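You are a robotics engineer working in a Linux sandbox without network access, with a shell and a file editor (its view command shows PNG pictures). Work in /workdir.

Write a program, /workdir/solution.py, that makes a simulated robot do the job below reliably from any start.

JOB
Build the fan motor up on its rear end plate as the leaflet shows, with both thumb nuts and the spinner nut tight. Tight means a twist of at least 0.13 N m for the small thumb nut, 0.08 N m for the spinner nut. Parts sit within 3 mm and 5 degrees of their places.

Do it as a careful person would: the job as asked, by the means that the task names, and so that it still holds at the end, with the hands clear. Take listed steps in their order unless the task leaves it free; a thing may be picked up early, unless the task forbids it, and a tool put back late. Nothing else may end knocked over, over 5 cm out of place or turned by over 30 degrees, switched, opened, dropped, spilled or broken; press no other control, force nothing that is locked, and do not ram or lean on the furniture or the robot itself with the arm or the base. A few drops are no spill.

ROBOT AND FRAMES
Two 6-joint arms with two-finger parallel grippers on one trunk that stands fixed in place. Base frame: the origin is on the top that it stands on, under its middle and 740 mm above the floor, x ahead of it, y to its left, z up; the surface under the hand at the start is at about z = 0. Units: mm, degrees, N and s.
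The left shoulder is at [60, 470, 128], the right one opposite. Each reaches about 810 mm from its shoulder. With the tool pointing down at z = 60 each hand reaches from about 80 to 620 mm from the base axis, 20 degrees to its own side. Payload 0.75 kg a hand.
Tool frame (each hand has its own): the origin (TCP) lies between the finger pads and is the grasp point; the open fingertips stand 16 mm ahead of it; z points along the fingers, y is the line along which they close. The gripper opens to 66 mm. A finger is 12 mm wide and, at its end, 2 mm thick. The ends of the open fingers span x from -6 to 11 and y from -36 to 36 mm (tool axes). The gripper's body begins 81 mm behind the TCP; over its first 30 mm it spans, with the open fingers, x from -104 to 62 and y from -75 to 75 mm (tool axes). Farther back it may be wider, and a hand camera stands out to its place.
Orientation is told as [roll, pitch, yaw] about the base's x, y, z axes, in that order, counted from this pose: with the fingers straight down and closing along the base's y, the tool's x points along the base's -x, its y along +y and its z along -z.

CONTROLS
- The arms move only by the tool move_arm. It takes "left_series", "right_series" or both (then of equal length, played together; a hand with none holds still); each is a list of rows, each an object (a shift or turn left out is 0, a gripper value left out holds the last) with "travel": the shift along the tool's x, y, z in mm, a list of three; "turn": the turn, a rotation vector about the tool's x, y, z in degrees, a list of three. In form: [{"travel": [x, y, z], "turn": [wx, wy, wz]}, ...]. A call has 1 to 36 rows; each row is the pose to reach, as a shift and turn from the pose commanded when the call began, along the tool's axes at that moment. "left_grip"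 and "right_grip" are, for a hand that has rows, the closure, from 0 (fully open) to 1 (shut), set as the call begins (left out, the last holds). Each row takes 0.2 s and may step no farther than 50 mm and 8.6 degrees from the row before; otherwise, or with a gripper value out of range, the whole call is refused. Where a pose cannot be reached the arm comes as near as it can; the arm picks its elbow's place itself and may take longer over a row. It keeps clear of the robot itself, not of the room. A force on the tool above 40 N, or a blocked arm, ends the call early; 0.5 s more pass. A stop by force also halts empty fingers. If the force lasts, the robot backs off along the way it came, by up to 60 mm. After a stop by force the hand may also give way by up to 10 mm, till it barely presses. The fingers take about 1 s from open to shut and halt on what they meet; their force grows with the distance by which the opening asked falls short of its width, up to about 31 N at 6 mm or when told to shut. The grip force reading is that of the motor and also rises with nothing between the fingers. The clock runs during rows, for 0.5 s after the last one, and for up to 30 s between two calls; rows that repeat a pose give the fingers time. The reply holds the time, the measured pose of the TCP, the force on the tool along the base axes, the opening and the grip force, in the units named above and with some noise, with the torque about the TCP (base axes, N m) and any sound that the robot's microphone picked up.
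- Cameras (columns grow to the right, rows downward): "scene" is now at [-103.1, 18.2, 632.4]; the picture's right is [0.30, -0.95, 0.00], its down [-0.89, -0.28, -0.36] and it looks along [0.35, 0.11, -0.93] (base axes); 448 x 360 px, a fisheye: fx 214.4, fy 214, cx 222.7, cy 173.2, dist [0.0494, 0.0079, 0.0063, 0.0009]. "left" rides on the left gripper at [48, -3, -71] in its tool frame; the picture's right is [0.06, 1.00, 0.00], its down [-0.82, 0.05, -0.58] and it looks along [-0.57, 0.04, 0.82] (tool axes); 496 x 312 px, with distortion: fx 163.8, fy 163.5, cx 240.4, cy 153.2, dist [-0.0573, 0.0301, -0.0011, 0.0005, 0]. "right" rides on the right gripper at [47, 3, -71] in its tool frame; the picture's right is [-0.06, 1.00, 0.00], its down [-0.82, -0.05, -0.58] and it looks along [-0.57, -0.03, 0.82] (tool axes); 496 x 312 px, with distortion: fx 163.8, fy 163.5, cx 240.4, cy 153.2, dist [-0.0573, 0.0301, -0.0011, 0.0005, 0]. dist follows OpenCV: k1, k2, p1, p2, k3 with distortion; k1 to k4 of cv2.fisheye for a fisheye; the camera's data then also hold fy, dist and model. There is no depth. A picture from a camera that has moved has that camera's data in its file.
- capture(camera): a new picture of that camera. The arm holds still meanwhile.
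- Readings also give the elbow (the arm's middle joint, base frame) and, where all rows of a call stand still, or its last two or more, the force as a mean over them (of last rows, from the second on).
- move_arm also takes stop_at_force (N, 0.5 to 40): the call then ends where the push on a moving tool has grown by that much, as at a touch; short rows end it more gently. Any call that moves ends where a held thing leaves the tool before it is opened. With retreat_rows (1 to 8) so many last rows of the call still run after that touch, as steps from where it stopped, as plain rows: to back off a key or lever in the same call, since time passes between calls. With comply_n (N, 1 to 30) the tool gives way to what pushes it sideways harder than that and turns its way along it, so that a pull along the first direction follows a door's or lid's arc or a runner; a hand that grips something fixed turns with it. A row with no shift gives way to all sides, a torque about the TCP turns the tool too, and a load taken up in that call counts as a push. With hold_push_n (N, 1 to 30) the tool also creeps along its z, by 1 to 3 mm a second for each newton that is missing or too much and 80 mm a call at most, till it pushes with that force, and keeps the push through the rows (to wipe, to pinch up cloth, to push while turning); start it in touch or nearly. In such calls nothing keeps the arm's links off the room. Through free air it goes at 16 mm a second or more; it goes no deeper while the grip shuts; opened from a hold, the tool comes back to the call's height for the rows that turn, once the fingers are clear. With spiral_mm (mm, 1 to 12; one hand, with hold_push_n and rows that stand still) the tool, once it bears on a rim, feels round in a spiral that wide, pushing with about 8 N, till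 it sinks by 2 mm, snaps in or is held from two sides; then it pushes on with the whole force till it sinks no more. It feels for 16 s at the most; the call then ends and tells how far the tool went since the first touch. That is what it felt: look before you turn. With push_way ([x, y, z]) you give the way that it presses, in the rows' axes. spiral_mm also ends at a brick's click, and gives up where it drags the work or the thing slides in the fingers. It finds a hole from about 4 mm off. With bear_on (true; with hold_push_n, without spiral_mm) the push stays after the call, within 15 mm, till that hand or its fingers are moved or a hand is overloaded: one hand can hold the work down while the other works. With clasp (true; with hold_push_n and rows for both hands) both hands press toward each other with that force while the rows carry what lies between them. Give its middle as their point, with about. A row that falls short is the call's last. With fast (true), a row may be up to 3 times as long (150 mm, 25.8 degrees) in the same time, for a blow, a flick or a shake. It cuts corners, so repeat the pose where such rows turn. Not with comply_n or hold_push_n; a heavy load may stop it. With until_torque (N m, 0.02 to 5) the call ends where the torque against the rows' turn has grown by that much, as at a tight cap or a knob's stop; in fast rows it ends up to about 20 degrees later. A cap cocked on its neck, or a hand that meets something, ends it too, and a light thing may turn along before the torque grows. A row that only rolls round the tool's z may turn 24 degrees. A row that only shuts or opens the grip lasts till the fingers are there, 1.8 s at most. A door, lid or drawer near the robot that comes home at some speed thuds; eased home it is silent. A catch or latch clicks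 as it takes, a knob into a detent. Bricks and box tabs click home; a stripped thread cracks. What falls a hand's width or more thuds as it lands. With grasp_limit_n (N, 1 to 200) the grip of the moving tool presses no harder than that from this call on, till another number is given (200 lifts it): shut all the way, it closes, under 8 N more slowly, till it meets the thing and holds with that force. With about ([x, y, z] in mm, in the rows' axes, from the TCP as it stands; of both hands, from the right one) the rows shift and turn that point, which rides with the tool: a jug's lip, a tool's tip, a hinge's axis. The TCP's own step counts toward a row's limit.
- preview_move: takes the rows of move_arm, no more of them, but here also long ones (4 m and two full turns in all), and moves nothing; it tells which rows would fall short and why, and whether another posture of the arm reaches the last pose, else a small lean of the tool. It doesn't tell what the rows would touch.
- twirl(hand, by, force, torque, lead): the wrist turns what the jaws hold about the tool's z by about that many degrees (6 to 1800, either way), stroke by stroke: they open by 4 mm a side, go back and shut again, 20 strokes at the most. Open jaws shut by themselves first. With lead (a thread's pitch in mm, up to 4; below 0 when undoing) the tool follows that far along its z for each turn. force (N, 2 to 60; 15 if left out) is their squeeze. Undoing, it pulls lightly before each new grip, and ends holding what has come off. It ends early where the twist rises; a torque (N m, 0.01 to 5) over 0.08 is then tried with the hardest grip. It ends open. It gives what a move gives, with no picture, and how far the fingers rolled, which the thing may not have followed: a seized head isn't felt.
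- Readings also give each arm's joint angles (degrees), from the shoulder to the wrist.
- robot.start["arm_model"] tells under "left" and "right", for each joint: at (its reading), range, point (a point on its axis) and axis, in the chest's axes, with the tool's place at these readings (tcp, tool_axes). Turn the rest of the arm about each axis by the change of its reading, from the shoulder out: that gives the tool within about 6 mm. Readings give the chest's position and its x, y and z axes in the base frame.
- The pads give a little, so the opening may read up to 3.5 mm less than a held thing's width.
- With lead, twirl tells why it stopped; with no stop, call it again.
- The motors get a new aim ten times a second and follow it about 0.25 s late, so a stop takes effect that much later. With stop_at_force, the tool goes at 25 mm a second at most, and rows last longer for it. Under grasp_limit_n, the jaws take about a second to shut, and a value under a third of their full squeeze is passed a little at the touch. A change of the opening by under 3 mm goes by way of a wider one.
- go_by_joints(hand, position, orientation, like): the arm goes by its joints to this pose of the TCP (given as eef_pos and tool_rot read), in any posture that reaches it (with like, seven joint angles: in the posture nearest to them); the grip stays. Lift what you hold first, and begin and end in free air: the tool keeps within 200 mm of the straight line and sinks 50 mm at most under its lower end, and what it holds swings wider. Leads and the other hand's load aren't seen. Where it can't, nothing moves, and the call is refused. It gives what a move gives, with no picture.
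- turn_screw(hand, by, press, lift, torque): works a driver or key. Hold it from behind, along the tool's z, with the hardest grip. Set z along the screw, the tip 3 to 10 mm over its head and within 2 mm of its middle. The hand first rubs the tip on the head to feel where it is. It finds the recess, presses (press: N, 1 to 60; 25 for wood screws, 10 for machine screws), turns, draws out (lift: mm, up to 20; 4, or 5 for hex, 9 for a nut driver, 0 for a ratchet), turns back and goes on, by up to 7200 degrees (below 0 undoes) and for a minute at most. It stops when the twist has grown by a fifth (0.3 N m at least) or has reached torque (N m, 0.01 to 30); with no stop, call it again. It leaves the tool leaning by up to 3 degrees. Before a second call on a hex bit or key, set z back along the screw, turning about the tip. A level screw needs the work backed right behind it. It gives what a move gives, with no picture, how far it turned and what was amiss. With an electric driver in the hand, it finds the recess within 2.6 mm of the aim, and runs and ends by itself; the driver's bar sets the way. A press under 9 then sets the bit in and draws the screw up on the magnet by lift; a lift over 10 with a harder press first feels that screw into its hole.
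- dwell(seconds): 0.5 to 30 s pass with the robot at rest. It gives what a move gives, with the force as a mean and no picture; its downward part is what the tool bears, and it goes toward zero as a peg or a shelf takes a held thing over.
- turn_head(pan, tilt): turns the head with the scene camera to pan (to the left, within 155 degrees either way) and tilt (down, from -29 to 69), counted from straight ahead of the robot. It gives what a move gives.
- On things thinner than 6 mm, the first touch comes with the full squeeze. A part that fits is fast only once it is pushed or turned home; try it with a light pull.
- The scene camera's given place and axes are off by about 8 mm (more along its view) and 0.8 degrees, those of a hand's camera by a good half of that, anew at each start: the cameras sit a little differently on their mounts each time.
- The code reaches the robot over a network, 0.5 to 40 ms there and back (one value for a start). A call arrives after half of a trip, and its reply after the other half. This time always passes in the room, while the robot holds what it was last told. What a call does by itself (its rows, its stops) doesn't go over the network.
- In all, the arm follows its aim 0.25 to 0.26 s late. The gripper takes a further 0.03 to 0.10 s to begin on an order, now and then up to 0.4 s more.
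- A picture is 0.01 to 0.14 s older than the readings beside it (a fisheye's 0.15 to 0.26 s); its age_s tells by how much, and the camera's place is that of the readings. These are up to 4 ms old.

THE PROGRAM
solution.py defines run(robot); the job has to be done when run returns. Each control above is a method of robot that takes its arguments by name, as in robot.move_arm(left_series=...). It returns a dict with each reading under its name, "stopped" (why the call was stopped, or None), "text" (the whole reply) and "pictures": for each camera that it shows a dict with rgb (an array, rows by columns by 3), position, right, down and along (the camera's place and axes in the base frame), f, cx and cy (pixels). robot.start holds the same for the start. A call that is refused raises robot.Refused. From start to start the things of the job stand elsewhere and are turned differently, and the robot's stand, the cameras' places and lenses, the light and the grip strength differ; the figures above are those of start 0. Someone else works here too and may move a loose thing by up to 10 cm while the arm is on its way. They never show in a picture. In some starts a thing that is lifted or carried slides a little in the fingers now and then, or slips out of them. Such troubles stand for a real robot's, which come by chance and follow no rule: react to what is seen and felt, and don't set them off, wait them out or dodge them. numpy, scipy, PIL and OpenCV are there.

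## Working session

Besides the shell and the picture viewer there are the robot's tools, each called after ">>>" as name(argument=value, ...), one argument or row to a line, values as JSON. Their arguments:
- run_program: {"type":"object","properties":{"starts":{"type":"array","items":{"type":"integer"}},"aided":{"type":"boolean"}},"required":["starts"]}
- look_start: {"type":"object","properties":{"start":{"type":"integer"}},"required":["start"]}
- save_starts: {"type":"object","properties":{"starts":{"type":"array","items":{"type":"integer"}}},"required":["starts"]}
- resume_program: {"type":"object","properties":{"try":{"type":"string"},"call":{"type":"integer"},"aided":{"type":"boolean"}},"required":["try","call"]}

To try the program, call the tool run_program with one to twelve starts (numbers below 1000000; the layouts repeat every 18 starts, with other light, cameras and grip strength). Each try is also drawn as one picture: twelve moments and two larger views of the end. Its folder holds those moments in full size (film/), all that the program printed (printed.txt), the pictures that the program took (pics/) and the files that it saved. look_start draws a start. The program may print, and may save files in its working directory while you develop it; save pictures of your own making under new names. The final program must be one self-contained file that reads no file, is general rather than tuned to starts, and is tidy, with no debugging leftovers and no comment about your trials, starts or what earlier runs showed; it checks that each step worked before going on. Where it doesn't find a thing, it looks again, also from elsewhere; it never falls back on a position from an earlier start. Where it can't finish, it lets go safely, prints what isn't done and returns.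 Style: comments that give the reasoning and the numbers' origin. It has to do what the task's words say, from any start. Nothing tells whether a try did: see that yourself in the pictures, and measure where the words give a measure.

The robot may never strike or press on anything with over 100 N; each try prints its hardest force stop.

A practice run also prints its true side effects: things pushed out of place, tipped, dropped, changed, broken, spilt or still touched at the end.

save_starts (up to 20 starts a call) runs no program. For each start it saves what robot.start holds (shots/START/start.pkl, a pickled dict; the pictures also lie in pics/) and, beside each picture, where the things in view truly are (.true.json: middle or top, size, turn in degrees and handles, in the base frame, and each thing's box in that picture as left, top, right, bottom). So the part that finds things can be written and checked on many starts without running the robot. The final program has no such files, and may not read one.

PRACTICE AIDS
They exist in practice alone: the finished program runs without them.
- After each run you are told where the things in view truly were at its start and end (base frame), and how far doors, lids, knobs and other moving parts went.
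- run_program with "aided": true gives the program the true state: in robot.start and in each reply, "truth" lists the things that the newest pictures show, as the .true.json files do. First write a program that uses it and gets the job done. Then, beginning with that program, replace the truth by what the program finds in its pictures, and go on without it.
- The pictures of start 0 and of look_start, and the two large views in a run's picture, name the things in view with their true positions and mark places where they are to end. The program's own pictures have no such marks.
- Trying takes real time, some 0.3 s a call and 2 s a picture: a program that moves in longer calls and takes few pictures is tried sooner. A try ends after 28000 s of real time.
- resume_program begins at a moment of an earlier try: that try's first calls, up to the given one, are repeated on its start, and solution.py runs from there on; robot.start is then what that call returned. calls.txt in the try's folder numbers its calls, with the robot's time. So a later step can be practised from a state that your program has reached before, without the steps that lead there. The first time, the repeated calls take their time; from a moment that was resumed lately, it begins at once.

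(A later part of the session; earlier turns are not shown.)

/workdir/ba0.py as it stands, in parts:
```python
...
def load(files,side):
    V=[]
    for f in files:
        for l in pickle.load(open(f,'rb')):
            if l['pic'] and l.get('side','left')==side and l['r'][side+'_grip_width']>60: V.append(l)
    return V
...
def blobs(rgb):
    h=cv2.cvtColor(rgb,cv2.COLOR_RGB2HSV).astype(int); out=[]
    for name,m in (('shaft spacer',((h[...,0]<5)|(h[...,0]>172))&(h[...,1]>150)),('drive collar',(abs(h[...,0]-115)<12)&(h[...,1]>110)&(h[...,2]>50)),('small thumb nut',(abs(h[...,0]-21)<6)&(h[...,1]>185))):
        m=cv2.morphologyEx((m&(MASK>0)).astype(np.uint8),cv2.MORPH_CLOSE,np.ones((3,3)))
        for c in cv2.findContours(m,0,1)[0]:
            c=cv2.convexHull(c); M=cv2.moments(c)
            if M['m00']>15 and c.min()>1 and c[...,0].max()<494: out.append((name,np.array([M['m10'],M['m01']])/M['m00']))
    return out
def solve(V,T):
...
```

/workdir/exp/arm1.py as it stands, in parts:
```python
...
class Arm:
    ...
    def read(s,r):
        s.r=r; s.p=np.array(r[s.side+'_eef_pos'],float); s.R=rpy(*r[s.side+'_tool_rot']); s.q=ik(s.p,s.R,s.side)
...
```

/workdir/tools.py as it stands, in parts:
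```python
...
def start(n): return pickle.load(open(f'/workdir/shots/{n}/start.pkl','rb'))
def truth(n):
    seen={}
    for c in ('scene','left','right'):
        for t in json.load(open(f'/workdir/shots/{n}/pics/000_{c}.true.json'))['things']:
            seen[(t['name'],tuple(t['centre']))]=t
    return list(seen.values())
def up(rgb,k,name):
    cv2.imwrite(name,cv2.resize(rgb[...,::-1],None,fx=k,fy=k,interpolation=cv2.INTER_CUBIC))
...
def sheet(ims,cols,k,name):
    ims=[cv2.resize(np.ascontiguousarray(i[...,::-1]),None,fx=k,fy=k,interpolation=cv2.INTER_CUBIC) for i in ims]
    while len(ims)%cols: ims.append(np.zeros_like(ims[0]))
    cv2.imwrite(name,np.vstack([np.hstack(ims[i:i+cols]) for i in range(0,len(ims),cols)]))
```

View /workdir/v/a.png

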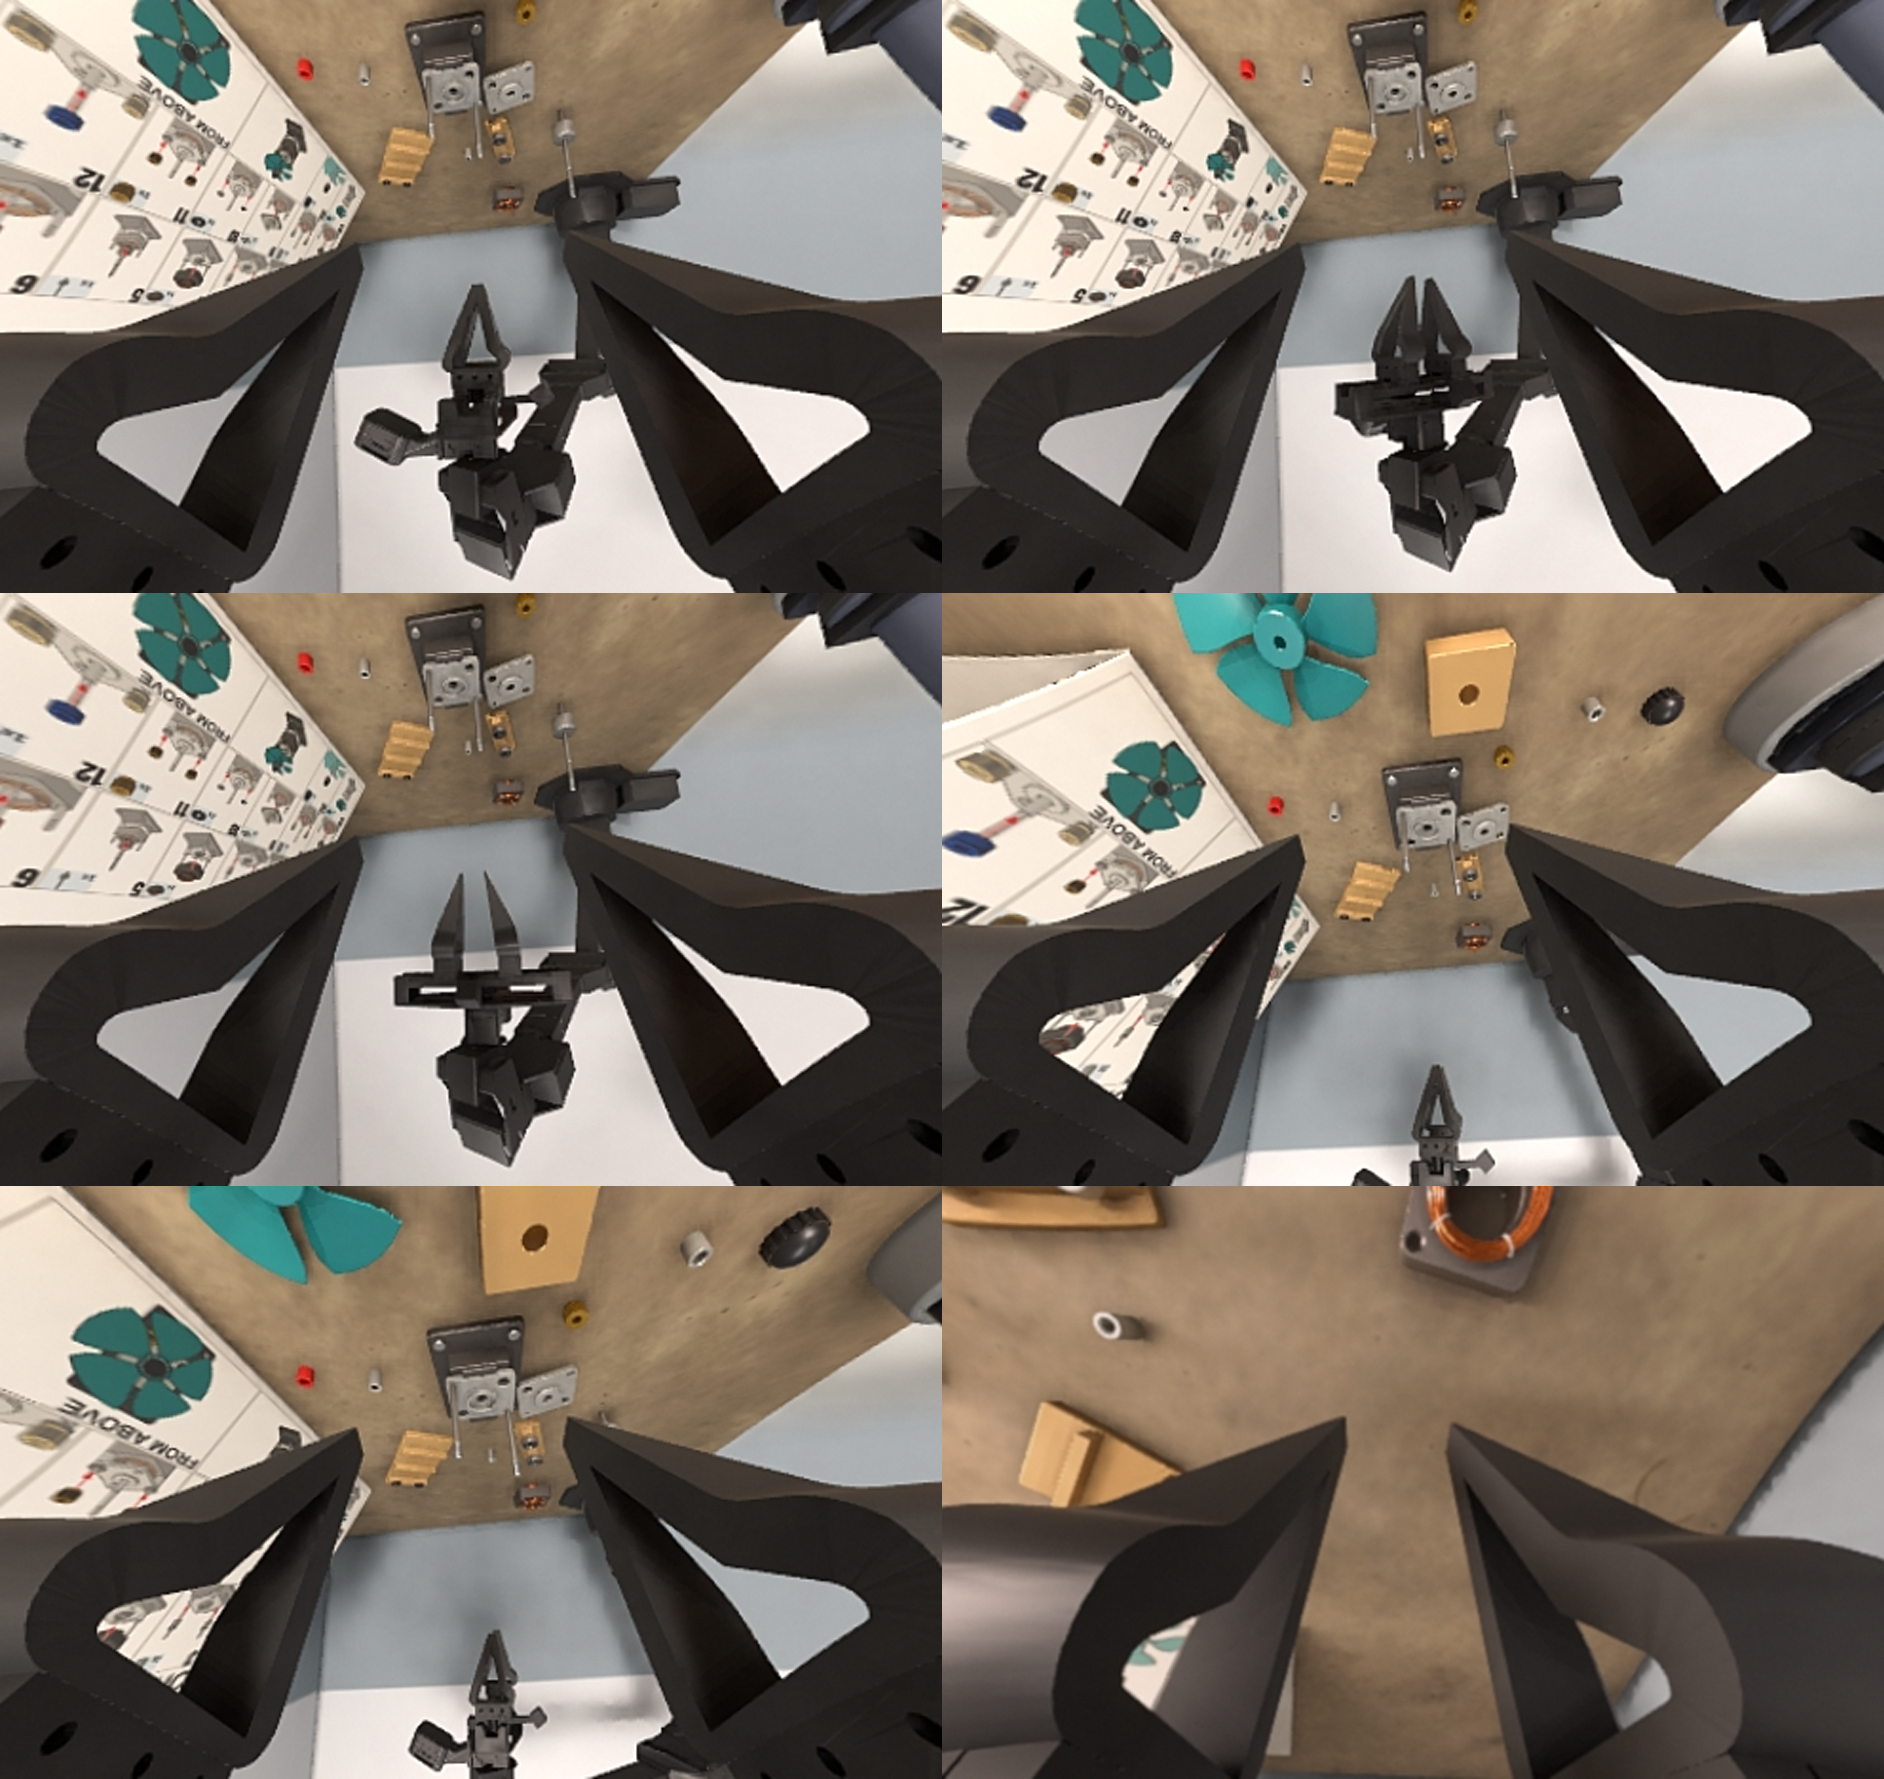

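View /workdir/v/b.png

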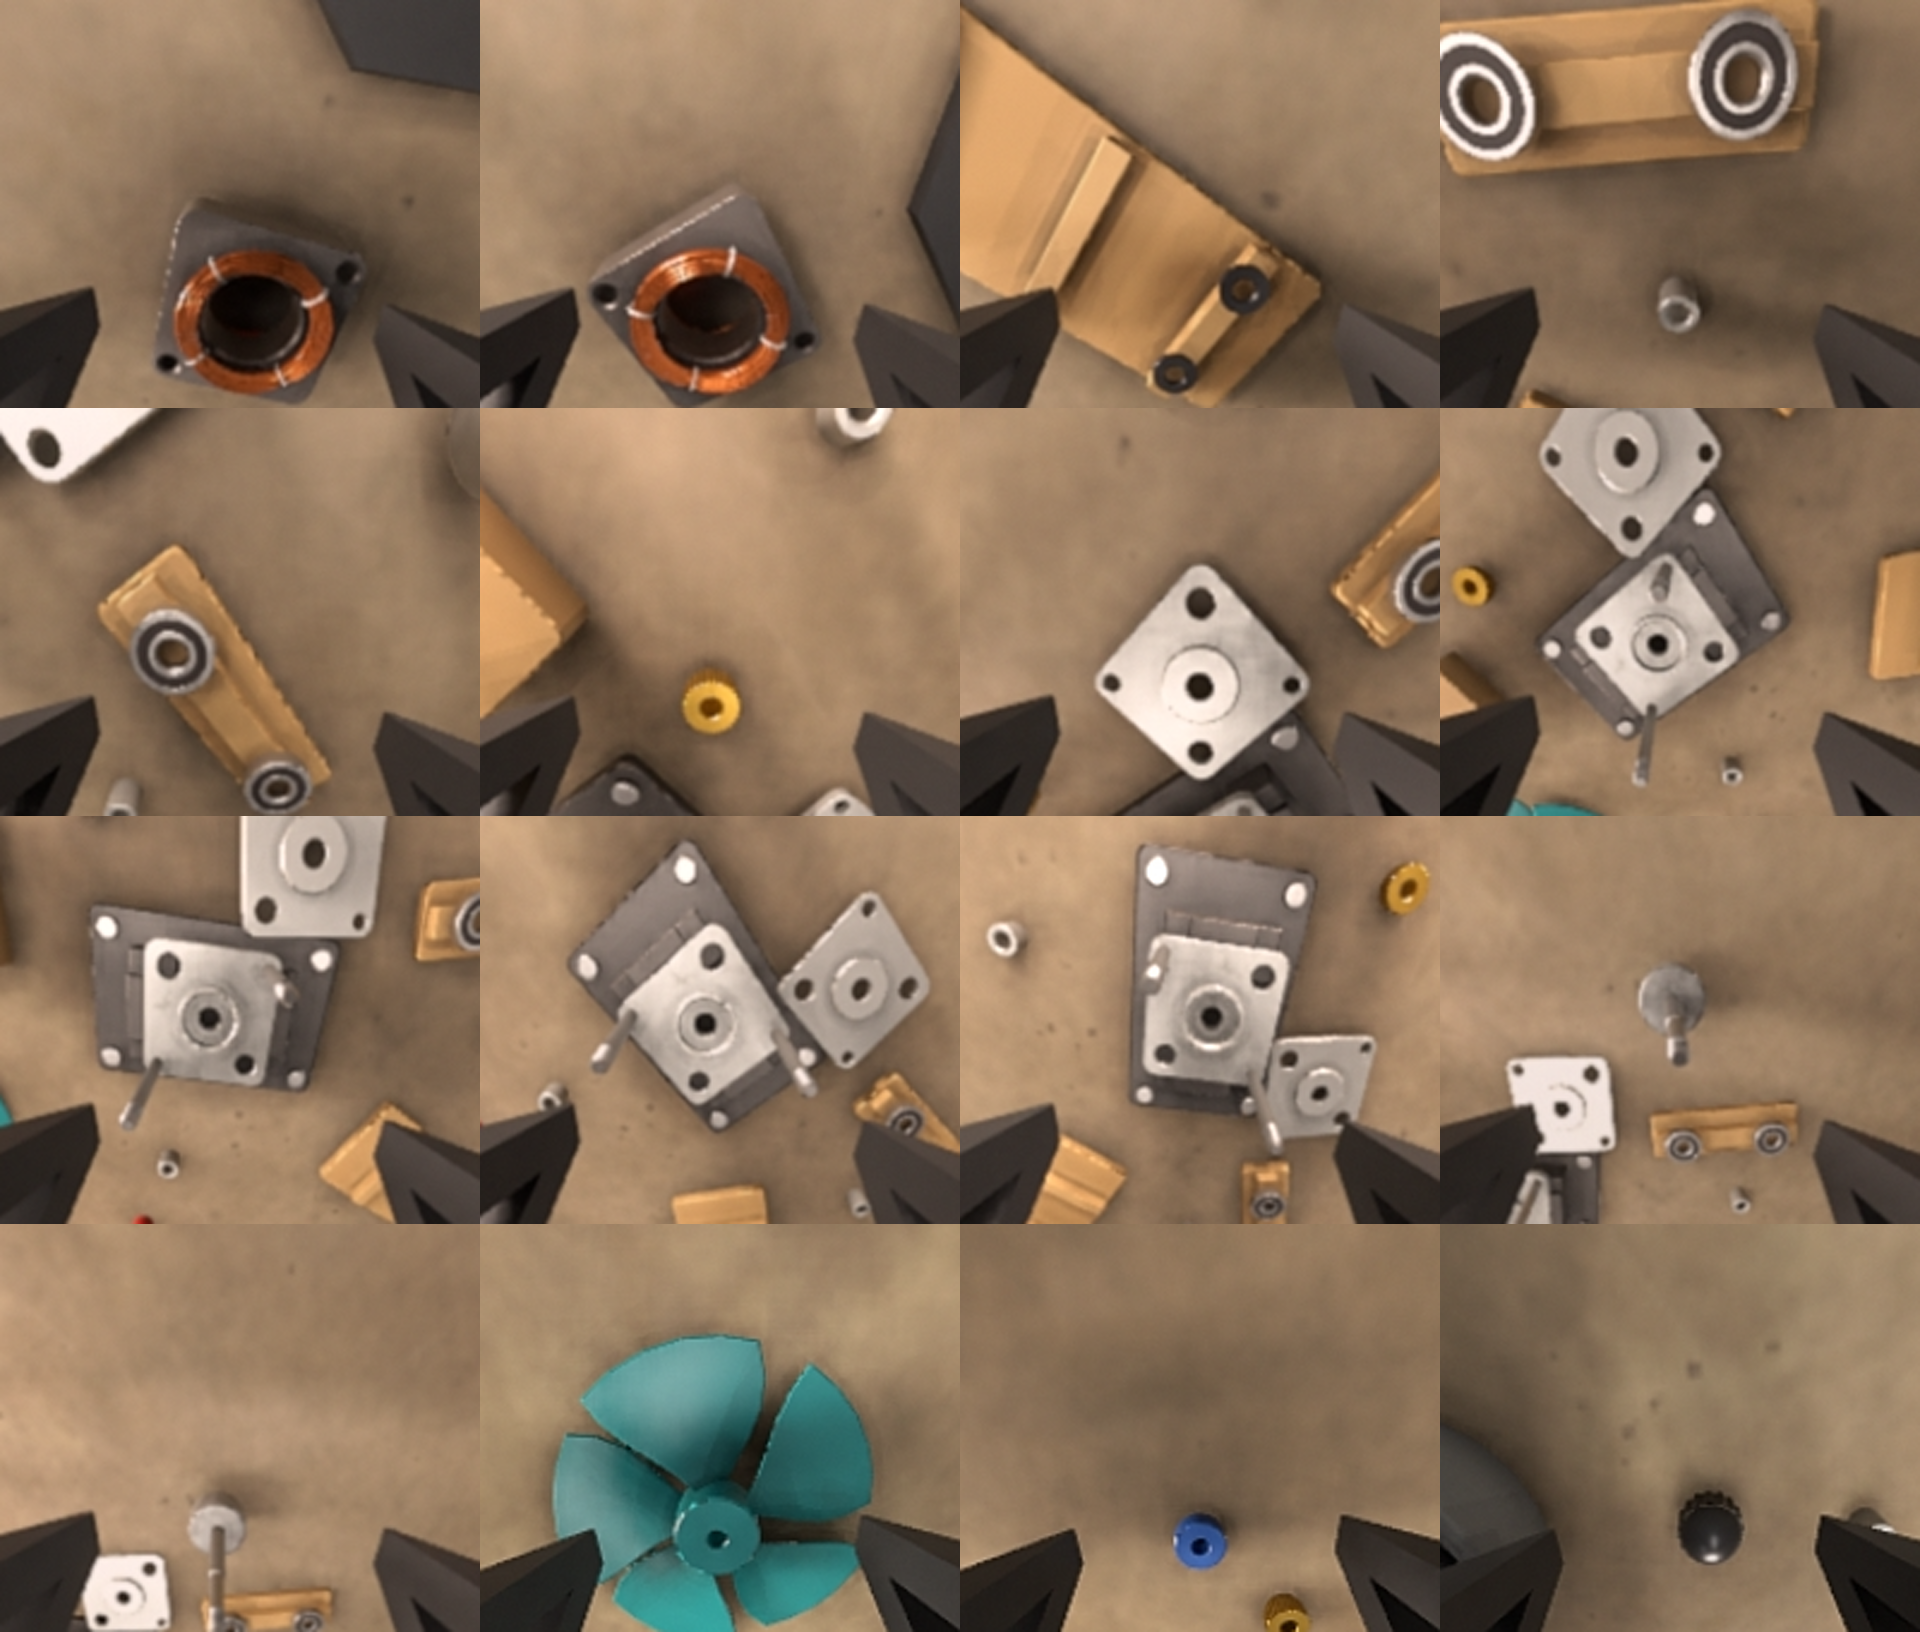

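```bash
cd /workdir; mkdir -p src; cat > src/a_head.py <<'E'
"""Builds the fan motor on its rear end plate, in the order of the leaflet."""
import cv2
import numpy as np
from scipy.optimize import least_squares
from scipy.spatial.transform import Rotation

UP = np.array([0.0, 0.0, 1.0])
E
cat > src/b_kin.py <<'E'


# ---------------------------------------------------------------- kinematics

DOWN = np.diag([-1.0, 1.0, -1.0])       # tool axes at orientation [0, 0, 0]
# Link lengths, from robot.start["arm_model"].
UPPER_ARM = np.array([59.55, 0.0, 300.0])
FOREARM = 300.0
HAND = 200.0
SIGN = {"left": 1, "right": -1}


def turn(vector):
    """Rotation matrix of a rotation vector in degrees."""
    return Rotation.from_rotvec(vector, degrees=True).as_matrix()


def turn_between(a, b):
    """Rotation vector in degrees (outer frame) that takes the axes a to b."""
    return Rotation.from_matrix(b @ a.T).as_rotvec(degrees=True)


def about_y(angle):
    c, s = np.cos(np.radians(angle)), np.sin(np.radians(angle))
    return np.array([[c, 0, s], [0, 1, 0], [-s, 0, c]])


def about_z(angle):
    c, s = np.cos(np.radians(angle)), np.sin(np.radians(angle))
    return np.array([[c, -s, 0], [s, c, 0], [0, 0, 1]])


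def tool_axes(yaw, pitch=0.0, roll=0.0):
    return Rotation.from_euler("xyz", [roll, pitch, yaw], degrees=True).as_matrix() @ DOWN


def wrap(angle, period=360.0):
    return (angle + period / 2) % period - period / 2


def shoulder(side):
    return np.array([60.0, 470.0 * SIGN[side], 128.0])


def forward(side, q):
    """Tool position and axes for six joint angles."""
    s = SIGN[side]
    axes = about_z(-s * q[0]) @ about_y(q[1])
    elbow = shoulder(side) + axes @ UPPER_ARM
    axes = axes @ about_y(q[2])
    wrist = elbow + axes[:, 2] * FOREARM
    axes = axes @ about_z(-s * q[3]) @ about_y(q[4]) @ about_z(-s * q[5])
    return wrist + axes[:, 2] * HAND, axes


def inverse(side, position, axes):
    """Joint angles, elbow up. Beyond its reach the arm comes out straight."""
    s = SIGN[side]
    wrist = position - axes[:, 2] * HAND - shoulder(side)
    span, upper = np.linalg.norm(wrist), np.linalg.norm(UPPER_ARM)
    crank = np.arctan2(UPPER_ARM[0], UPPER_ARM[2])
    lift = np.arccos(np.clip((upper**2 + span**2 - FOREARM**2) / (2 * upper * span), -1, 1))
    bend = np.arccos(np.clip((span**2 - upper**2 - FOREARM**2) / (2 * upper * FOREARM), -1, 1))
    swing, q1, q2 = np.degrees([np.arctan2(wrist[1], wrist[0]),
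                                np.arctan2(np.hypot(*wrist[:2]), wrist[2]) - lift - crank,
                                bend + crank])
    m = (about_z(swing) @ about_y(q1 + q2)).T @ axes
    q3, q4, q5 = np.degrees([np.arctan2(m[1, 2], m[0, 2]), np.arccos(m[2, 2]),
                             np.arctan2(m[2, 1], -m[2, 0])])
    return np.array([-s * swing, q1, q2, -s * q3, q4, -s * q5])


def gravity(side, q):
    """How much of its full gravity load each joint bears (about 1 when stretched out)."""
    upper = np.sin(np.radians(q[1] + 11.2))
    fore = np.sin(np.radians(q[1] + q[2]))
    hand = about_y(q[1] + q[2]) @ about_z(-SIGN[side] * q[3]) @ about_y(q[4])[:, 2]
    return np.array([0, 0.75 * upper + 0.55 * fore + 0.2 * hand[0], fore + 0.35 * hand[0],
                     SIGN[side] * hand[1] * np.cos(np.radians(q[1] + q[2] - 90)), hand[0], 0])


# Where the hand cameras sit in the tool frame, by the data beside their pictures.
MOUNT = {"left": (np.array([47.7, -2.6, -71.8]), turn([-28.07, -26.47, 83.63])),
         "right": (np.array([47.3, 2.9, -71.5]), turn([-26.86, -28.53, 90.21]))}


class Errors:
    """How one arm truly stands, given its readings: offset and sag of each joint, seat of the camera."""

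    SPREAD = np.array([1, 1, 1.5, 2, 2, 3, 1, 1, 1, 1, 2, 2, 2, 0.3, 0.3, 0.3])

    def __init__(self, side, values=None):
        self.side = side
        self.values = np.zeros(len(self.SPREAD)) if values is None else values

    def joint_error(self, q):
        return self.values[:6] + np.r_[0, self.values[6:10], 0] * gravity(self.side, q)

    def tool(self, q):
        return forward(self.side, q + self.joint_error(q))

    def mount(self):
        position, axes = MOUNT[self.side]
        return position + self.values[10:13], turn(self.values[13:16]) @ axes

    def camera(self, q):
        (position, axes), (offset, turned) = self.tool(q), self.mount()
        return position + axes @ offset, axes @ turned

    def joints(self, position, axes):
        """The readings at which the tool truly has this pose."""
        true = inverse(self.side, position, axes)
        return true - self.joint_error(true - self.joint_error(true))
E
cat > src/c_view.py <<'E'


# ------------------------------------------------------------------ pictures

class View:
    """A picture of a hand camera, with the joint readings and the opening at that moment."""

    def __init__(self, picture, errors, q, opening):
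        self.rgb = picture["rgb"]
        self.matrix = np.array([[picture["f"], 0, picture["cx"]], [0, picture["fy"], picture["cy"]], [0, 0, 1.0]])
        self.dist = np.array(picture["dist"], float)
        self.side, self.q, self.opening = errors.side, q, opening
        self.place(errors)
        self._tensor = None

    def place(self, errors):
        self.position, self.axes = errors.camera(self.q)
        self.tool_position, self.tool_axes = errors.tool(self.q)

    def pixels(self, local):
        """Pixels of points in the camera's frame; those far out of view come to lie off the picture."""
        depth = np.maximum(local[..., 2], 1e-3)
        x, y = np.clip(local[..., 0] / depth, -2, 2), np.clip(local[..., 1] / depth, -2, 2)
        k1, k2, p1, p2 = self.dist[:4]
        r = x * x + y * y
        gain = 1 + k1 * r + k2 * r * r
        u = x * gain + 2 * p1 * x * y + p2 * (r + 2 * x * x)
        v = y * gain + 2 * p2 * x * y + p1 * (r + 2 * y * y)
        return np.stack([u * self.matrix[0, 0] + self.matrix[0, 2], v * self.matrix[1, 1] + self.matrix[1, 2]], -1)

    def project(self, points):
        return self.pixels((points - self.position) @ self.axes)

    def local_rays(self, pixels):
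        flat = cv2.undistortPoints(np.float64(pixels).reshape(-1, 1, 2), self.matrix, self.dist).reshape(-1, 2)
        rays = np.c_[flat, np.ones(len(flat))]
        return rays / np.linalg.norm(rays, axis=1, keepdims=True)

    def on_level(self, pixels, height):
        rays = self.local_rays(pixels) @ self.axes.T
        return self.position + rays * ((height - self.position[2]) / rays[:, 2])[:, None]

    def tensor(self):
        """Colour gradient products (xx, xy, yy): an edge shows in them whichever side is brighter."""
        if self._tensor is None:
            image = cv2.GaussianBlur(np.float32(self.rgb), (0, 0), 0.6)
            gx = cv2.Scharr(image, -1, 1, 0, scale=1 / 32)
            gy = cv2.Scharr(image, -1, 0, 1, scale=1 / 32)
            self._tensor = np.dstack([(gx * gx).mean(2), (gx * gy).mean(2), (gy * gy).mean(2)])
        return self._tensor


def sample(image, pixels, how=cv2.INTER_LINEAR):
    """The image at an array of pixels (last axis: column, row); zero off the picture."""
    flat = np.float32(pixels).reshape(-1, 2)
    padded = np.zeros((len(flat) // 1024 + 1, 1024, 2), np.float32)
    padded.reshape(-1, 2)[:len(flat)] = flat
    values = cv2.remap(image, padded, None, how).reshape(-1, *image.shape[2:])
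    return values[:len(flat)].reshape(*pixels.shape[:-1], *image.shape[2:])
E
cat > src/d_calib.py <<'E'


# --------------------------------------------------------------- calibration

def feature_tracks(views):
    """Spots seen in three or more views: arrays of the view, the spot and its ray in the camera."""
    sift = cv2.SIFT_create(contrastThreshold=0.015, enable_precise_upscale=True)
    rays, descriptors = [], []
    for view in views:
        keys, found = sift.detectAndCompute(cv2.cvtColor(view.rgb, cv2.COLOR_RGB2GRAY), view.free())
        small = [i for i, key in enumerate(keys) if key.size < 8]     # large ones shift with the perspective
        rays.append(view.local_rays([keys[i].pt for i in small]) if len(small) > 1 else None)
        descriptors.append(found[small] if len(small) > 1 else None)
    parent = {}

    def root(node):
        while parent.setdefault(node, node) != node:
            node = parent[node]
        return node

    for i, one in enumerate(views):
        for j, other in enumerate(views[:i]):
            if rays[i] is None or rays[j] is None:
                continue
            pairs = np.array([(best.queryIdx, best.trainIdx)
                              for best, second in cv2.BFMatcher().knnMatch(descriptors[i], descriptors[j], k=2)
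                              if best.distance < 0.7 * second.distance]).reshape(-1, 2).astype(int)
            a, b = rays[i][pairs[:, 0]], rays[j][pairs[:, 1]]
            # Two rays of one spot lie in a plane with the baseline, to within the readings' error.
            normal = np.cross(a @ one.axes.T, one.position - other.position)
            near = abs((normal * (b @ other.axes.T)).sum(1)) < 0.15 * np.linalg.norm(normal, axis=1)
            if near.sum() < 10:
                continue
            a, b, pairs = a[near], b[near], pairs[near]
            _, good = cv2.findEssentialMat(a[:, :2] / a[:, 2:], b[:, :2] / b[:, 2:], np.eye(3), cv2.RANSAC, 0.999, 0.004)
            if good is not None and good.sum() >= 9:
                for x, y in pairs[good[:, 0] > 0]:
                    parent[root((i, x))] = root((j, y))
    groups = {}
    for node in list(parent):
        groups.setdefault(root(node), []).append(node)
    tracks = [g for g in groups.values() if len(g) >= 3 and len({i for i, _ in g}) == len(g)]
    return (np.array([i for g in tracks for i, _ in g], int),
            np.array([n for n, g in enumerate(tracks) for _ in g], int),
            np.array([rays[i][k] for g in tracks for i, k in g]).reshape(-1, 3))


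def triangulate(origins, rays, spots, weights):
    """The point nearest to the rays of each spot."""
    across = (np.eye(3) - rays[:, :, None] * rays[:, None, :]) * weights[:, None, None]
    terms = np.concatenate([across.reshape(-1, 9), np.einsum("nij,nj->ni", across, origins)], axis=1)
    sums = np.stack([np.bincount(spots, column) for column in terms.T], axis=1)
    return np.linalg.solve(sums[:, :9].reshape(-1, 3, 3) + 1e-12 * np.eye(3), sums[:, 9:, None])[..., 0]


def calibrate(views, errors):
    """Fits both arms' errors so that the views agree on where the spots are. Returns the misfit in pixels."""
    seen_in, spots, local = feature_tracks(views)
    sides = list(errors)
    spread = np.tile(Errors.SPREAD, len(sides))
    focal = views[0].matrix[0, 0]

    def misfit(values, weights):
        trial = {side: Errors(side, v) for side, v in zip(sides, np.split(values, len(sides)))}
        poses = [trial[view.side].camera(view.q) for view in views]
        origins = np.array([p for p, _ in poses])[seen_in]
        rays = np.einsum("nij,nj->ni", np.array([a for _, a in poses])[seen_in], local)
        points = triangulate(origins, rays, spots, weights)
        ways = points[spots] - origins
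        ranges = np.linalg.norm(ways, axis=1)
        return np.cross(rays, ways) / ranges[:, None] * focal, ranges, points

    values = np.concatenate([errors[side].values for side in sides])
    weights = np.ones(len(spots))
    for tolerance in (8, 8, 4, 2, 1, 0.6, 0.4, 0.4, 0.4):
        off, ranges, points = misfit(values, weights)
        trust = 1 / (1 + (off**2).sum(1) / tolerance**2)
        weights = trust * (200 / np.maximum(ranges, 100))**2

        def residuals(v):
            return np.r_[(misfit(v, weights)[0] * np.sqrt(trust)[:, None]).ravel() / tolerance, v / spread]
        values = least_squares(residuals, values, x_scale=spread, max_nfev=2).x
    for side, v in zip(sides, np.split(values, len(sides))):
        errors[side].values = v
    for view in views:
        view.place(errors[view.side])
    off, _, points = misfit(values, weights)
    calibrate.points, calibrate.count = points, np.bincount(seen_in[(off**2).sum(1) < 1], minlength=len(views))
    return np.median(np.linalg.norm(off, axis=1))
E
cat > dev.py <<'E'
import glob,pickle,json,sys,time
for _f in sorted(glob.glob('/workdir/src/*.py')): exec(compile(open(_f).read(),_f,'exec'))
from tools import truth,start,plot,sheet
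np.set_printoptions(precision=2,suppress=True,linewidth=200)
def oldviews(files,errors):
    V=[]
    for f in files:
        for l in pickle.load(open(f,'rb')):
            s=l.get('side','left')
            if l['pic'] and s!='scene':
                r=l['r']; o=r[s+'_tool_rot']; v=View(l['pic'],errors[s],inverse(s,np.array(r[s+'_eef_pos']),tool_axes(o[2],o[1],o[0])),r[s+'_grip_width']); v.tag=l['tag']; V.append(v)
    return V
def level(v,centre,z,half,res=0.25):
    g=np.arange(-half,half,res); P=np.stack(np.broadcast_arrays(centre[0]-g[:,None],centre[1]-g[None,:],z),-1)
    return sample(v.rgb,v.project(P),cv2.INTER_CUBIC)
E
cat > t1.py <<'E'
from dev import *
import ba0
View.free=lambda s: ba0.MASK
err={s:Errors(s) for s in SIGN}
V=[v for v in oldviews(['runs/004_start1/log.pkl','runs/005_start1/log.pkl','runs/006_start1/log.pkl'],err) if v.opening>60 and not v.tag.startswith(('step','grip'))]
t=time.time(); print(len(V),calibrate(V,err),time.time()-t)
for s in err: print(s,err[s].values)
print(calibrate.count)
Y=calibrate.points; tab=Y[(abs(Y[:,2])<7)&(Y[:,0]<500)]; print('table',len(tab),np.percentile(tab[:,2],[10,30,50,70,90]),np.linalg.lstsq(np.c_[tab[:,:2]/100,np.ones(len(tab))],tab[:,2],rcond=None)[0])
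for t in truth(1):
    o=[(v,uv) for v in V for n,uv in ba0.blobs(v.rgb) if n==t['name'] and np.linalg.norm(v.project(np.array(t['centre']))-uv)<10]
    if len(o)>2: print(t['name'],len(o),triangulate(np.array([v.position for v,_ in o]),np.array([v.axes@v.local_rays(uv)[0] for v,uv in o]),np.zeros(len(o),int),np.ones(len(o)))-t['centre'])
pickle.dump({s:err[s].values for s in err},open('exp/err1.pkl','wb'))
E
python3 t1.py
```

```text
59 0.19077060228781734 40.251851320266724
left [-0.91  0.31 -0.07  0.52  2.44  4.09  0.02 -0.38 -0.09 -0.13 -1.42  0.99  4.88 -0.04 -0.51 -0.06]
right [ 0.01 -1.04  0.48  1.96 -1.94  2.56  0.35  0.23  0.06  0.67  1.07 -0.62 -0.45  0.25  0.35  0.04]
[238 221 196 196 213 181 153  95  98  89 103  85  79 164 162 185 100 115 111  26 166  10 180 129   8  51 116  96 187 233 132  89   2   3   3  51   4   4   6  20   9  29  36   5   0  16  35   0  20
  22 164 222 152  97 128 112   9   4   0]
table 171 [-2.37  0.45  1.67  3.31  5.75] [0.11 0.05 1.31]
shaft spacer 24 [[ 0.47  4.19 -0.39]]
drive collar 9 [[ 1.27  1.29 -1.26]]
small thumb nut 31 [[-1.03  1.7  -0.83]]
small thumb nut 11 [[ 1.54  0.48 -2.34]]
```

```bash
cd /workdir; python3 - <<'E'
from dev import *
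err={s:Errors(s,v) for s,v in pickle.load(open('exp/err1.pkl','rb')).items()}
V=oldviews(['runs/006_start1/log.pkl'],err)
print([v.opening for v in V[:5]])
def g(a): return (255*(a/255.)**.6).astype(np.uint8)
sheet([g(v.rgb[105:205,150:330]) for v in V[:4]],2,5,'v/a.png')
sheet([g(v.rgb[130:250,195:315]) for v in V[5:8]],3,5,'v/b.png')
E
```

```text
[65.9, 46.0, 30.0, 12.8, 0.0]
```

View /workdir/v/a.png

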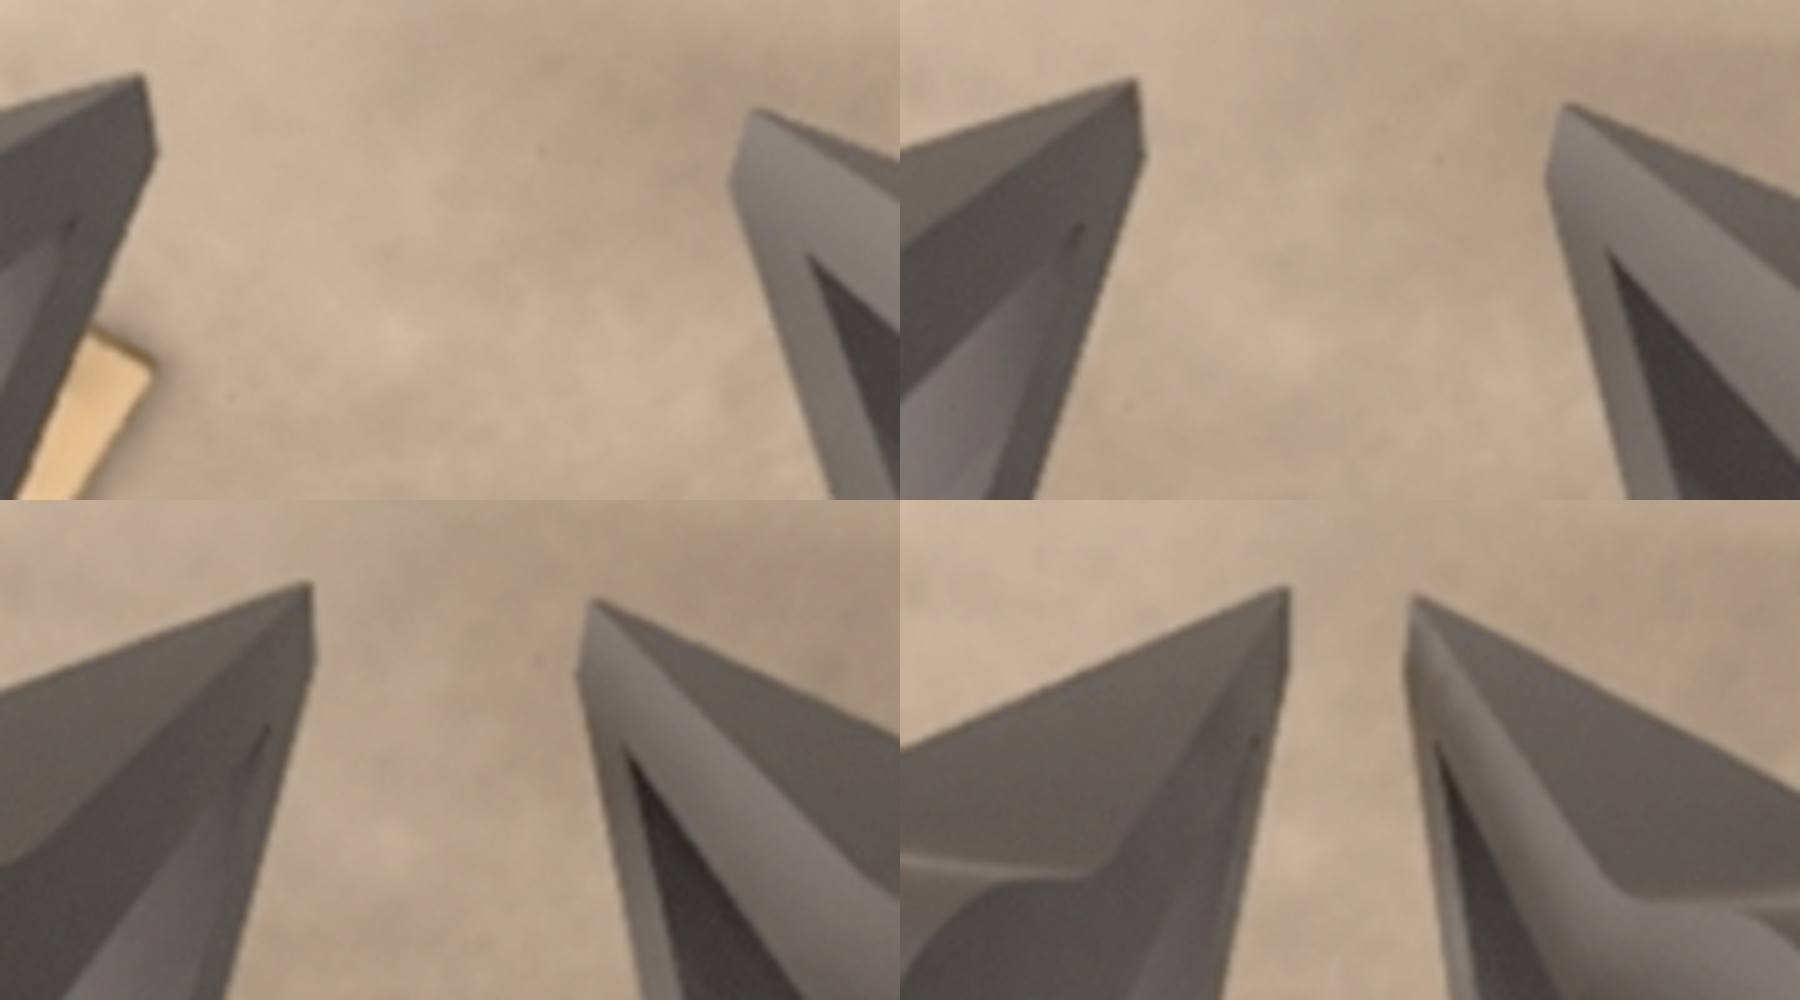

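View /workdir/v/b.png

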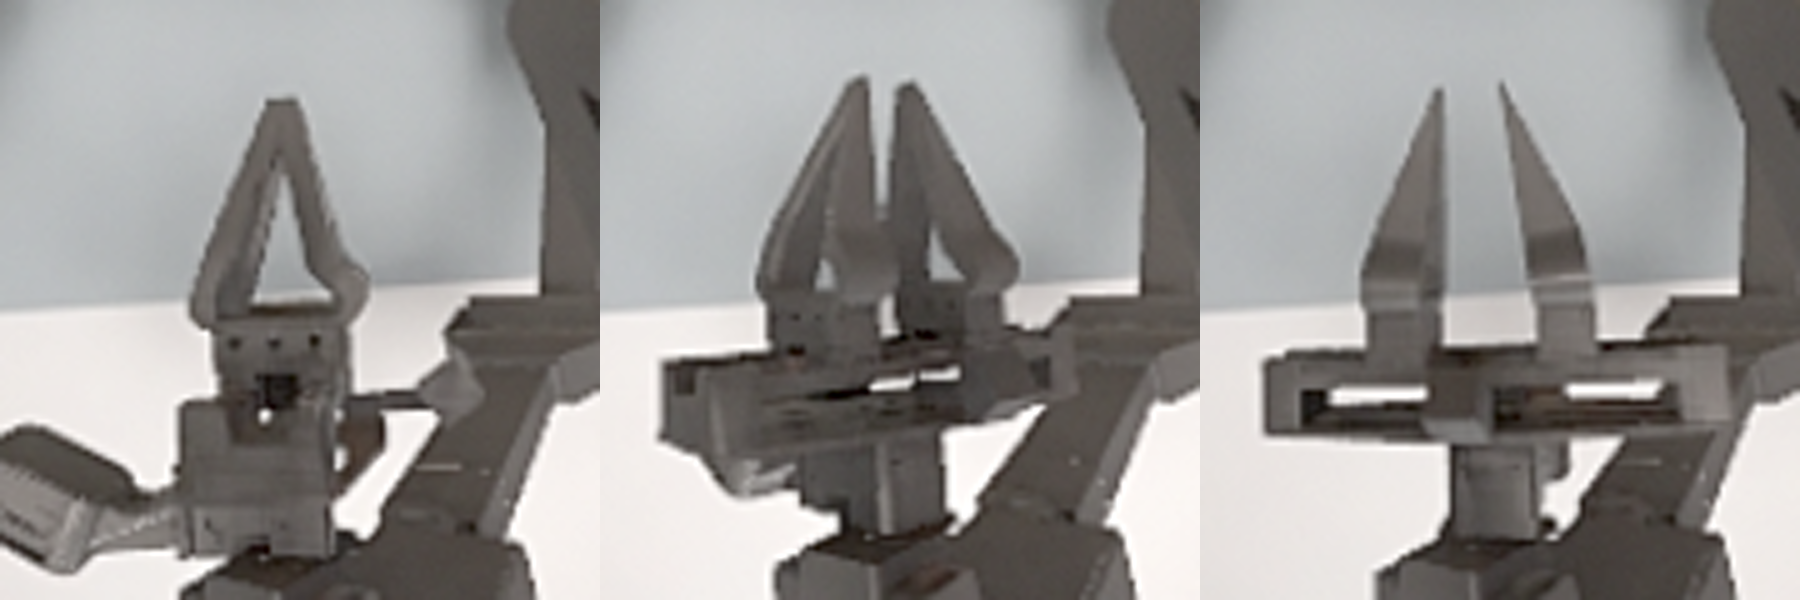

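```bash
cd /workdir; sed -i 's/^from scipy.optimize import least_squares/from scipy.optimize import least_squares\nfrom scipy.spatial import ConvexHull/' src/a_head.py
cat > src/e_edges.py <<'E'


# -------------------------------------------------------------- edge fitting

def edge_pixels(view, points, tangents):
    """Where edge points show in a view, and the picture direction across each edge."""
    pixels = view.project(points)
    along = view.project(points + 0.1 * tangents) - pixels
    along /= np.linalg.norm(along, axis=1, keepdims=True) + 1e-9
    return pixels, along[:, ::-1] * [-1, 1]


def edge_strength(view, pixels, normals):
    """Contrast across the given directions, less that along them, in grey levels per pixel."""
    xx, xy, yy = np.moveaxis(sample(view.tensor(), pixels), -1, 0)
    nx, ny = normals[..., 0], normals[..., 1]
    return np.sqrt(np.maximum((xx - yy) * (nx * nx - ny * ny) + 4 * xy * nx * ny, 0))


def nearest_edges(view, pixels, normals, reach):
    """For each point the signed distance to the best edge within reach, and that edge's strength."""
    steps = np.arange(-np.ceil(reach) - 1, np.ceil(reach) + 1.1)
    # The tensor is read at whole pixels along one axis, since interpolation would flatten the peaks.
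    major = np.argmax(abs(normals), axis=1)
    index = np.arange(len(pixels))
    slope = normals[index, major]
    offsets = ((np.round(pixels[index, major]) - pixels[index, major])[:, None] + steps) / slope[:, None]
    profile = edge_strength(view, pixels[:, None] + offsets[..., None] * normals[:, None], normals[:, None])
    before, middle, after = profile[:, :-2], profile[:, 1:-1], profile[:, 2:]
    peak = (middle >= before) & (middle > after)
    shift = 0.5 * (before - after) / np.minimum(before - 2 * middle + after, -1e-6)
    distance = offsets[:, 1:-1] + np.clip(shift, -0.5, 0.5) / slope[:, None]
    merit = np.where(peak & (abs(distance) <= reach), np.sqrt(middle) * np.exp(-(distance / reach)**2), 0)
    best = merit.argmax(1)
    return distance[index, best], np.where(merit[index, best] > 0, middle[index, best], 0)


def fit_edges(edges_at, values, spread, reaches=(2.5, 1.8, 1.3, 1.0, 1.0), prior=None):
    """Adjusts values till the edges that edges_at(values) gives, as (view, points, tangents), lie on the pictures'.

    spread is how far each value may lie from its prior. Returns the values, their standard
    errors and the share of the edge points that found an edge."""
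    values, spread = np.array(values, float), np.array(spread, float)
    prior = values.copy() if prior is None else prior
    for reach in reaches:
        base = edges_at(values)
        moved = [edges_at(values + 0.02 * unit) for unit in np.eye(len(values))]
        rows, distances, strengths = [], [], []
        for n, (view, points, tangents) in enumerate(base):
            pixels, normals = edge_pixels(view, points, tangents)
            distance, strength = nearest_edges(view, pixels, normals, reach)
            rows.append(np.stack([((view.project(m[n][1]) - pixels) * normals).sum(1) / 0.02 for m in moved], 1))
            distances.append(distance)
            strengths.append(strength)
        rows, distance, strength = np.vstack(rows), np.concatenate(distances), np.concatenate(strengths)
        step = np.zeros(len(values))
        for _ in range(4):
            # Half a pixel of error for each point, as neighbours share theirs; faint edges count less.
            weight = strength**2 / (strength**2 + 36) / (1 + ((distance - rows @ step) / (0.4 * reach))**2) / 0.25
            normal = rows.T @ (rows * weight[:, None]) + np.diag(spread**-2)
            step = np.linalg.solve(normal, rows.T @ (weight * distance) + (prior - values) / spread**2)
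        values += step
    found = (strength > 2.5) & (abs(distance - rows @ step) < 0.7)
    return values, np.sqrt(np.diag(np.linalg.inv(normal))), found.sum() / max(len(found), 1)
E
cat >> dev.py <<'E'
def draw(v,pts,k=5,box=None,gamma=.75):
    uv=v.project(pts) if pts.shape[-1]==3 else pts
    if box is None:
        c=(uv.min(0)+uv.max(0))/2; h=max((uv.max(0)-uv.min(0)).max()/2+8,15); box=(c[0]-h,c[1]-h,2*h,2*h); k=k/(2*h) if k>20 else k
    M=np.array([[k,0,-box[0]*k],[0,k,-box[1]*k]])
    im=cv2.warpAffine((255*(v.rgb/255.)**gamma).astype(np.uint8),M,(int(round(box[2]*k)),int(round(box[3]*k))),flags=cv2.INTER_CUBIC)
    for p in (uv-box[:2])*k: cv2.circle(im,tuple(int(x) for x in np.round(p*8)),7,(0,255,0),-1,cv2.LINE_AA,3)
    return im
E
cat > t2.py <<'E'
from dev import *
err={s:Errors(s,v) for s,v in pickle.load(open('exp/err1.pkl','rb')).items()}
V=oldviews(['runs/006_start1/log.pkl'],err)[:4]
for v in V: v.position,v.axes=err['left'].mount()
def tri(obs,sg):
    return triangulate(np.array([V[i].position-[0,sg*V[i].opening/2,0] for i,_ in obs]),np.array([V[i].axes@V[i].local_rays(np.array(uv)/5+[149.6,104.6])[0] for i,uv in obs]),np.zeros(len(obs),int),np.ones(len(obs)))[0]
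print('A-',tri([(0,(142,73)),(1,(236,78)),(2,(310,82)),(3,(388,87))],-1),'B-',tri([(0,(157,152)),(1,(244,157)),(2,(315,160)),(3,(390,162))],-1))
print('A+',tri([(0,(755,109)),(1,(666,103)),(2,(594,98)),(3,(514,95))],1),'B+',tri([(0,(730,183)),(1,(646,178)),(2,(577,172)),(3,(506,168))],1))
print('K-',tri([(2,(10,362)),(3,(200,372))],-1),'K+',tri([(2,(865,375)),(3,(720,395))],1))
def seg(a,b,t0,t1,n): 
    t=np.linspace(t0,t1,n)[:,None]; d=(b-a)/np.linalg.norm(b-a); return a+(b-a)*t,np.tile(d,(n,1))
def edges(z):
    o=[]
    for v in V:
        P=[];T=[]
        for sg,w in ((-1,z[:12]),(1,z[12:])):
            y=np.array([0,sg*v.opening/2,0]); A=w[:3]+y; B=w[3:6]+y; D=np.r_[w[6:8],-20]+y; E=np.r_[w[8:10],-20]+y; A2=A+[w[10],sg*w[11],0]
            for a in (seg(A,B,.15,.85,8),seg(A2,D,.08,.9,30),seg(B,E,.08,.9,30)): P.append(a[0]); T.append(a[1])
        o.append((v,np.vstack(P),np.vstack(T)))
    return o
z0=np.array([7,0,16,-3,0,16,19,-13,-15,0,0,.8, 7,0,16,-3,0,16,19,13,-15,0,0,.8])
z0[:3]=tri([(0,(142,73)),(3,(388,87))],-1); z0[3:6]=tri([(0,(157,152)),(3,(390,162))],-1); z0[12:15]=tri([(0,(755,109)),(3,(514,95))],1); z0[15:18]=tri([(0,(730,183)),(3,(506,168))],1)
z,sd,f=fit_edges(edges,z0,np.tile([3]*10+[.01,.01],2),(10,8,6,4,3,2,1.5,1,1)); print(z.reshape(2,-1),sd.reshape(2,-1),f)
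sheet([draw(v,p,3,(100,100,280,120)) for v,p,t in edges(z)],2,1,'v/a.png')
E
python3 t2.py
```

```text
A- [ 8.26  0.04 14.78] B- [-1.06  0.35 14.25]
A+ [ 8.46  0.79 14.07] B+ [-1.52  0.77 15.09]
K- [ 19.57  -5.06 -40.53] K+ [ 14.92   8.42 -35.01]
[[  8.2    0.19  15.42  -1.65   0.37  14.64  14.85 -16.92 -14.48  -3.04  -0.     0.8 ]
 [  8.31   0.47  15.02  -1.76   0.42  15.11  15.17  17.21 -14.64   4.15  -0.     0.8 ]] [[0.32 0.17 0.7  0.33 0.11 0.55 0.25 0.59 0.43 0.15 0.01 0.01]
 [0.35 0.21 0.76 0.33 0.13 0.56 0.26 0.68 0.44 0.17 0.01 0.01]] 1.0Traceback (most recent call last):
  File "/workdir/t2.py", line 24, in <module>
    sheet([draw(v,p,3,(100,100,280,120)) for v,p,t in edges(z)],2,1,'v/a.png')
           ~~~~^^^^^^^^^^^^^^^^^^^^^^^^^
  File "/workdir/dev.py", line 21, in draw
    im=cv2.warpAffine((255*(v.rgb/255.)**gamma).astype(np.uint8),M,(int(round(box[2]*k)),int(round(box[3]*k))),flags=cv2.INTER_CUBIC)
cv2.error: OpenCV(4.12.0) /io/opencv/modules/imgproc/src/imgwarp.cpp:2729: error: (-215:Assertion failed) (M0.type() == CV_32F || M0.type() == CV_64F) && M0.rows == 2 && M0.cols == 3 in function 'warpAffine'
```

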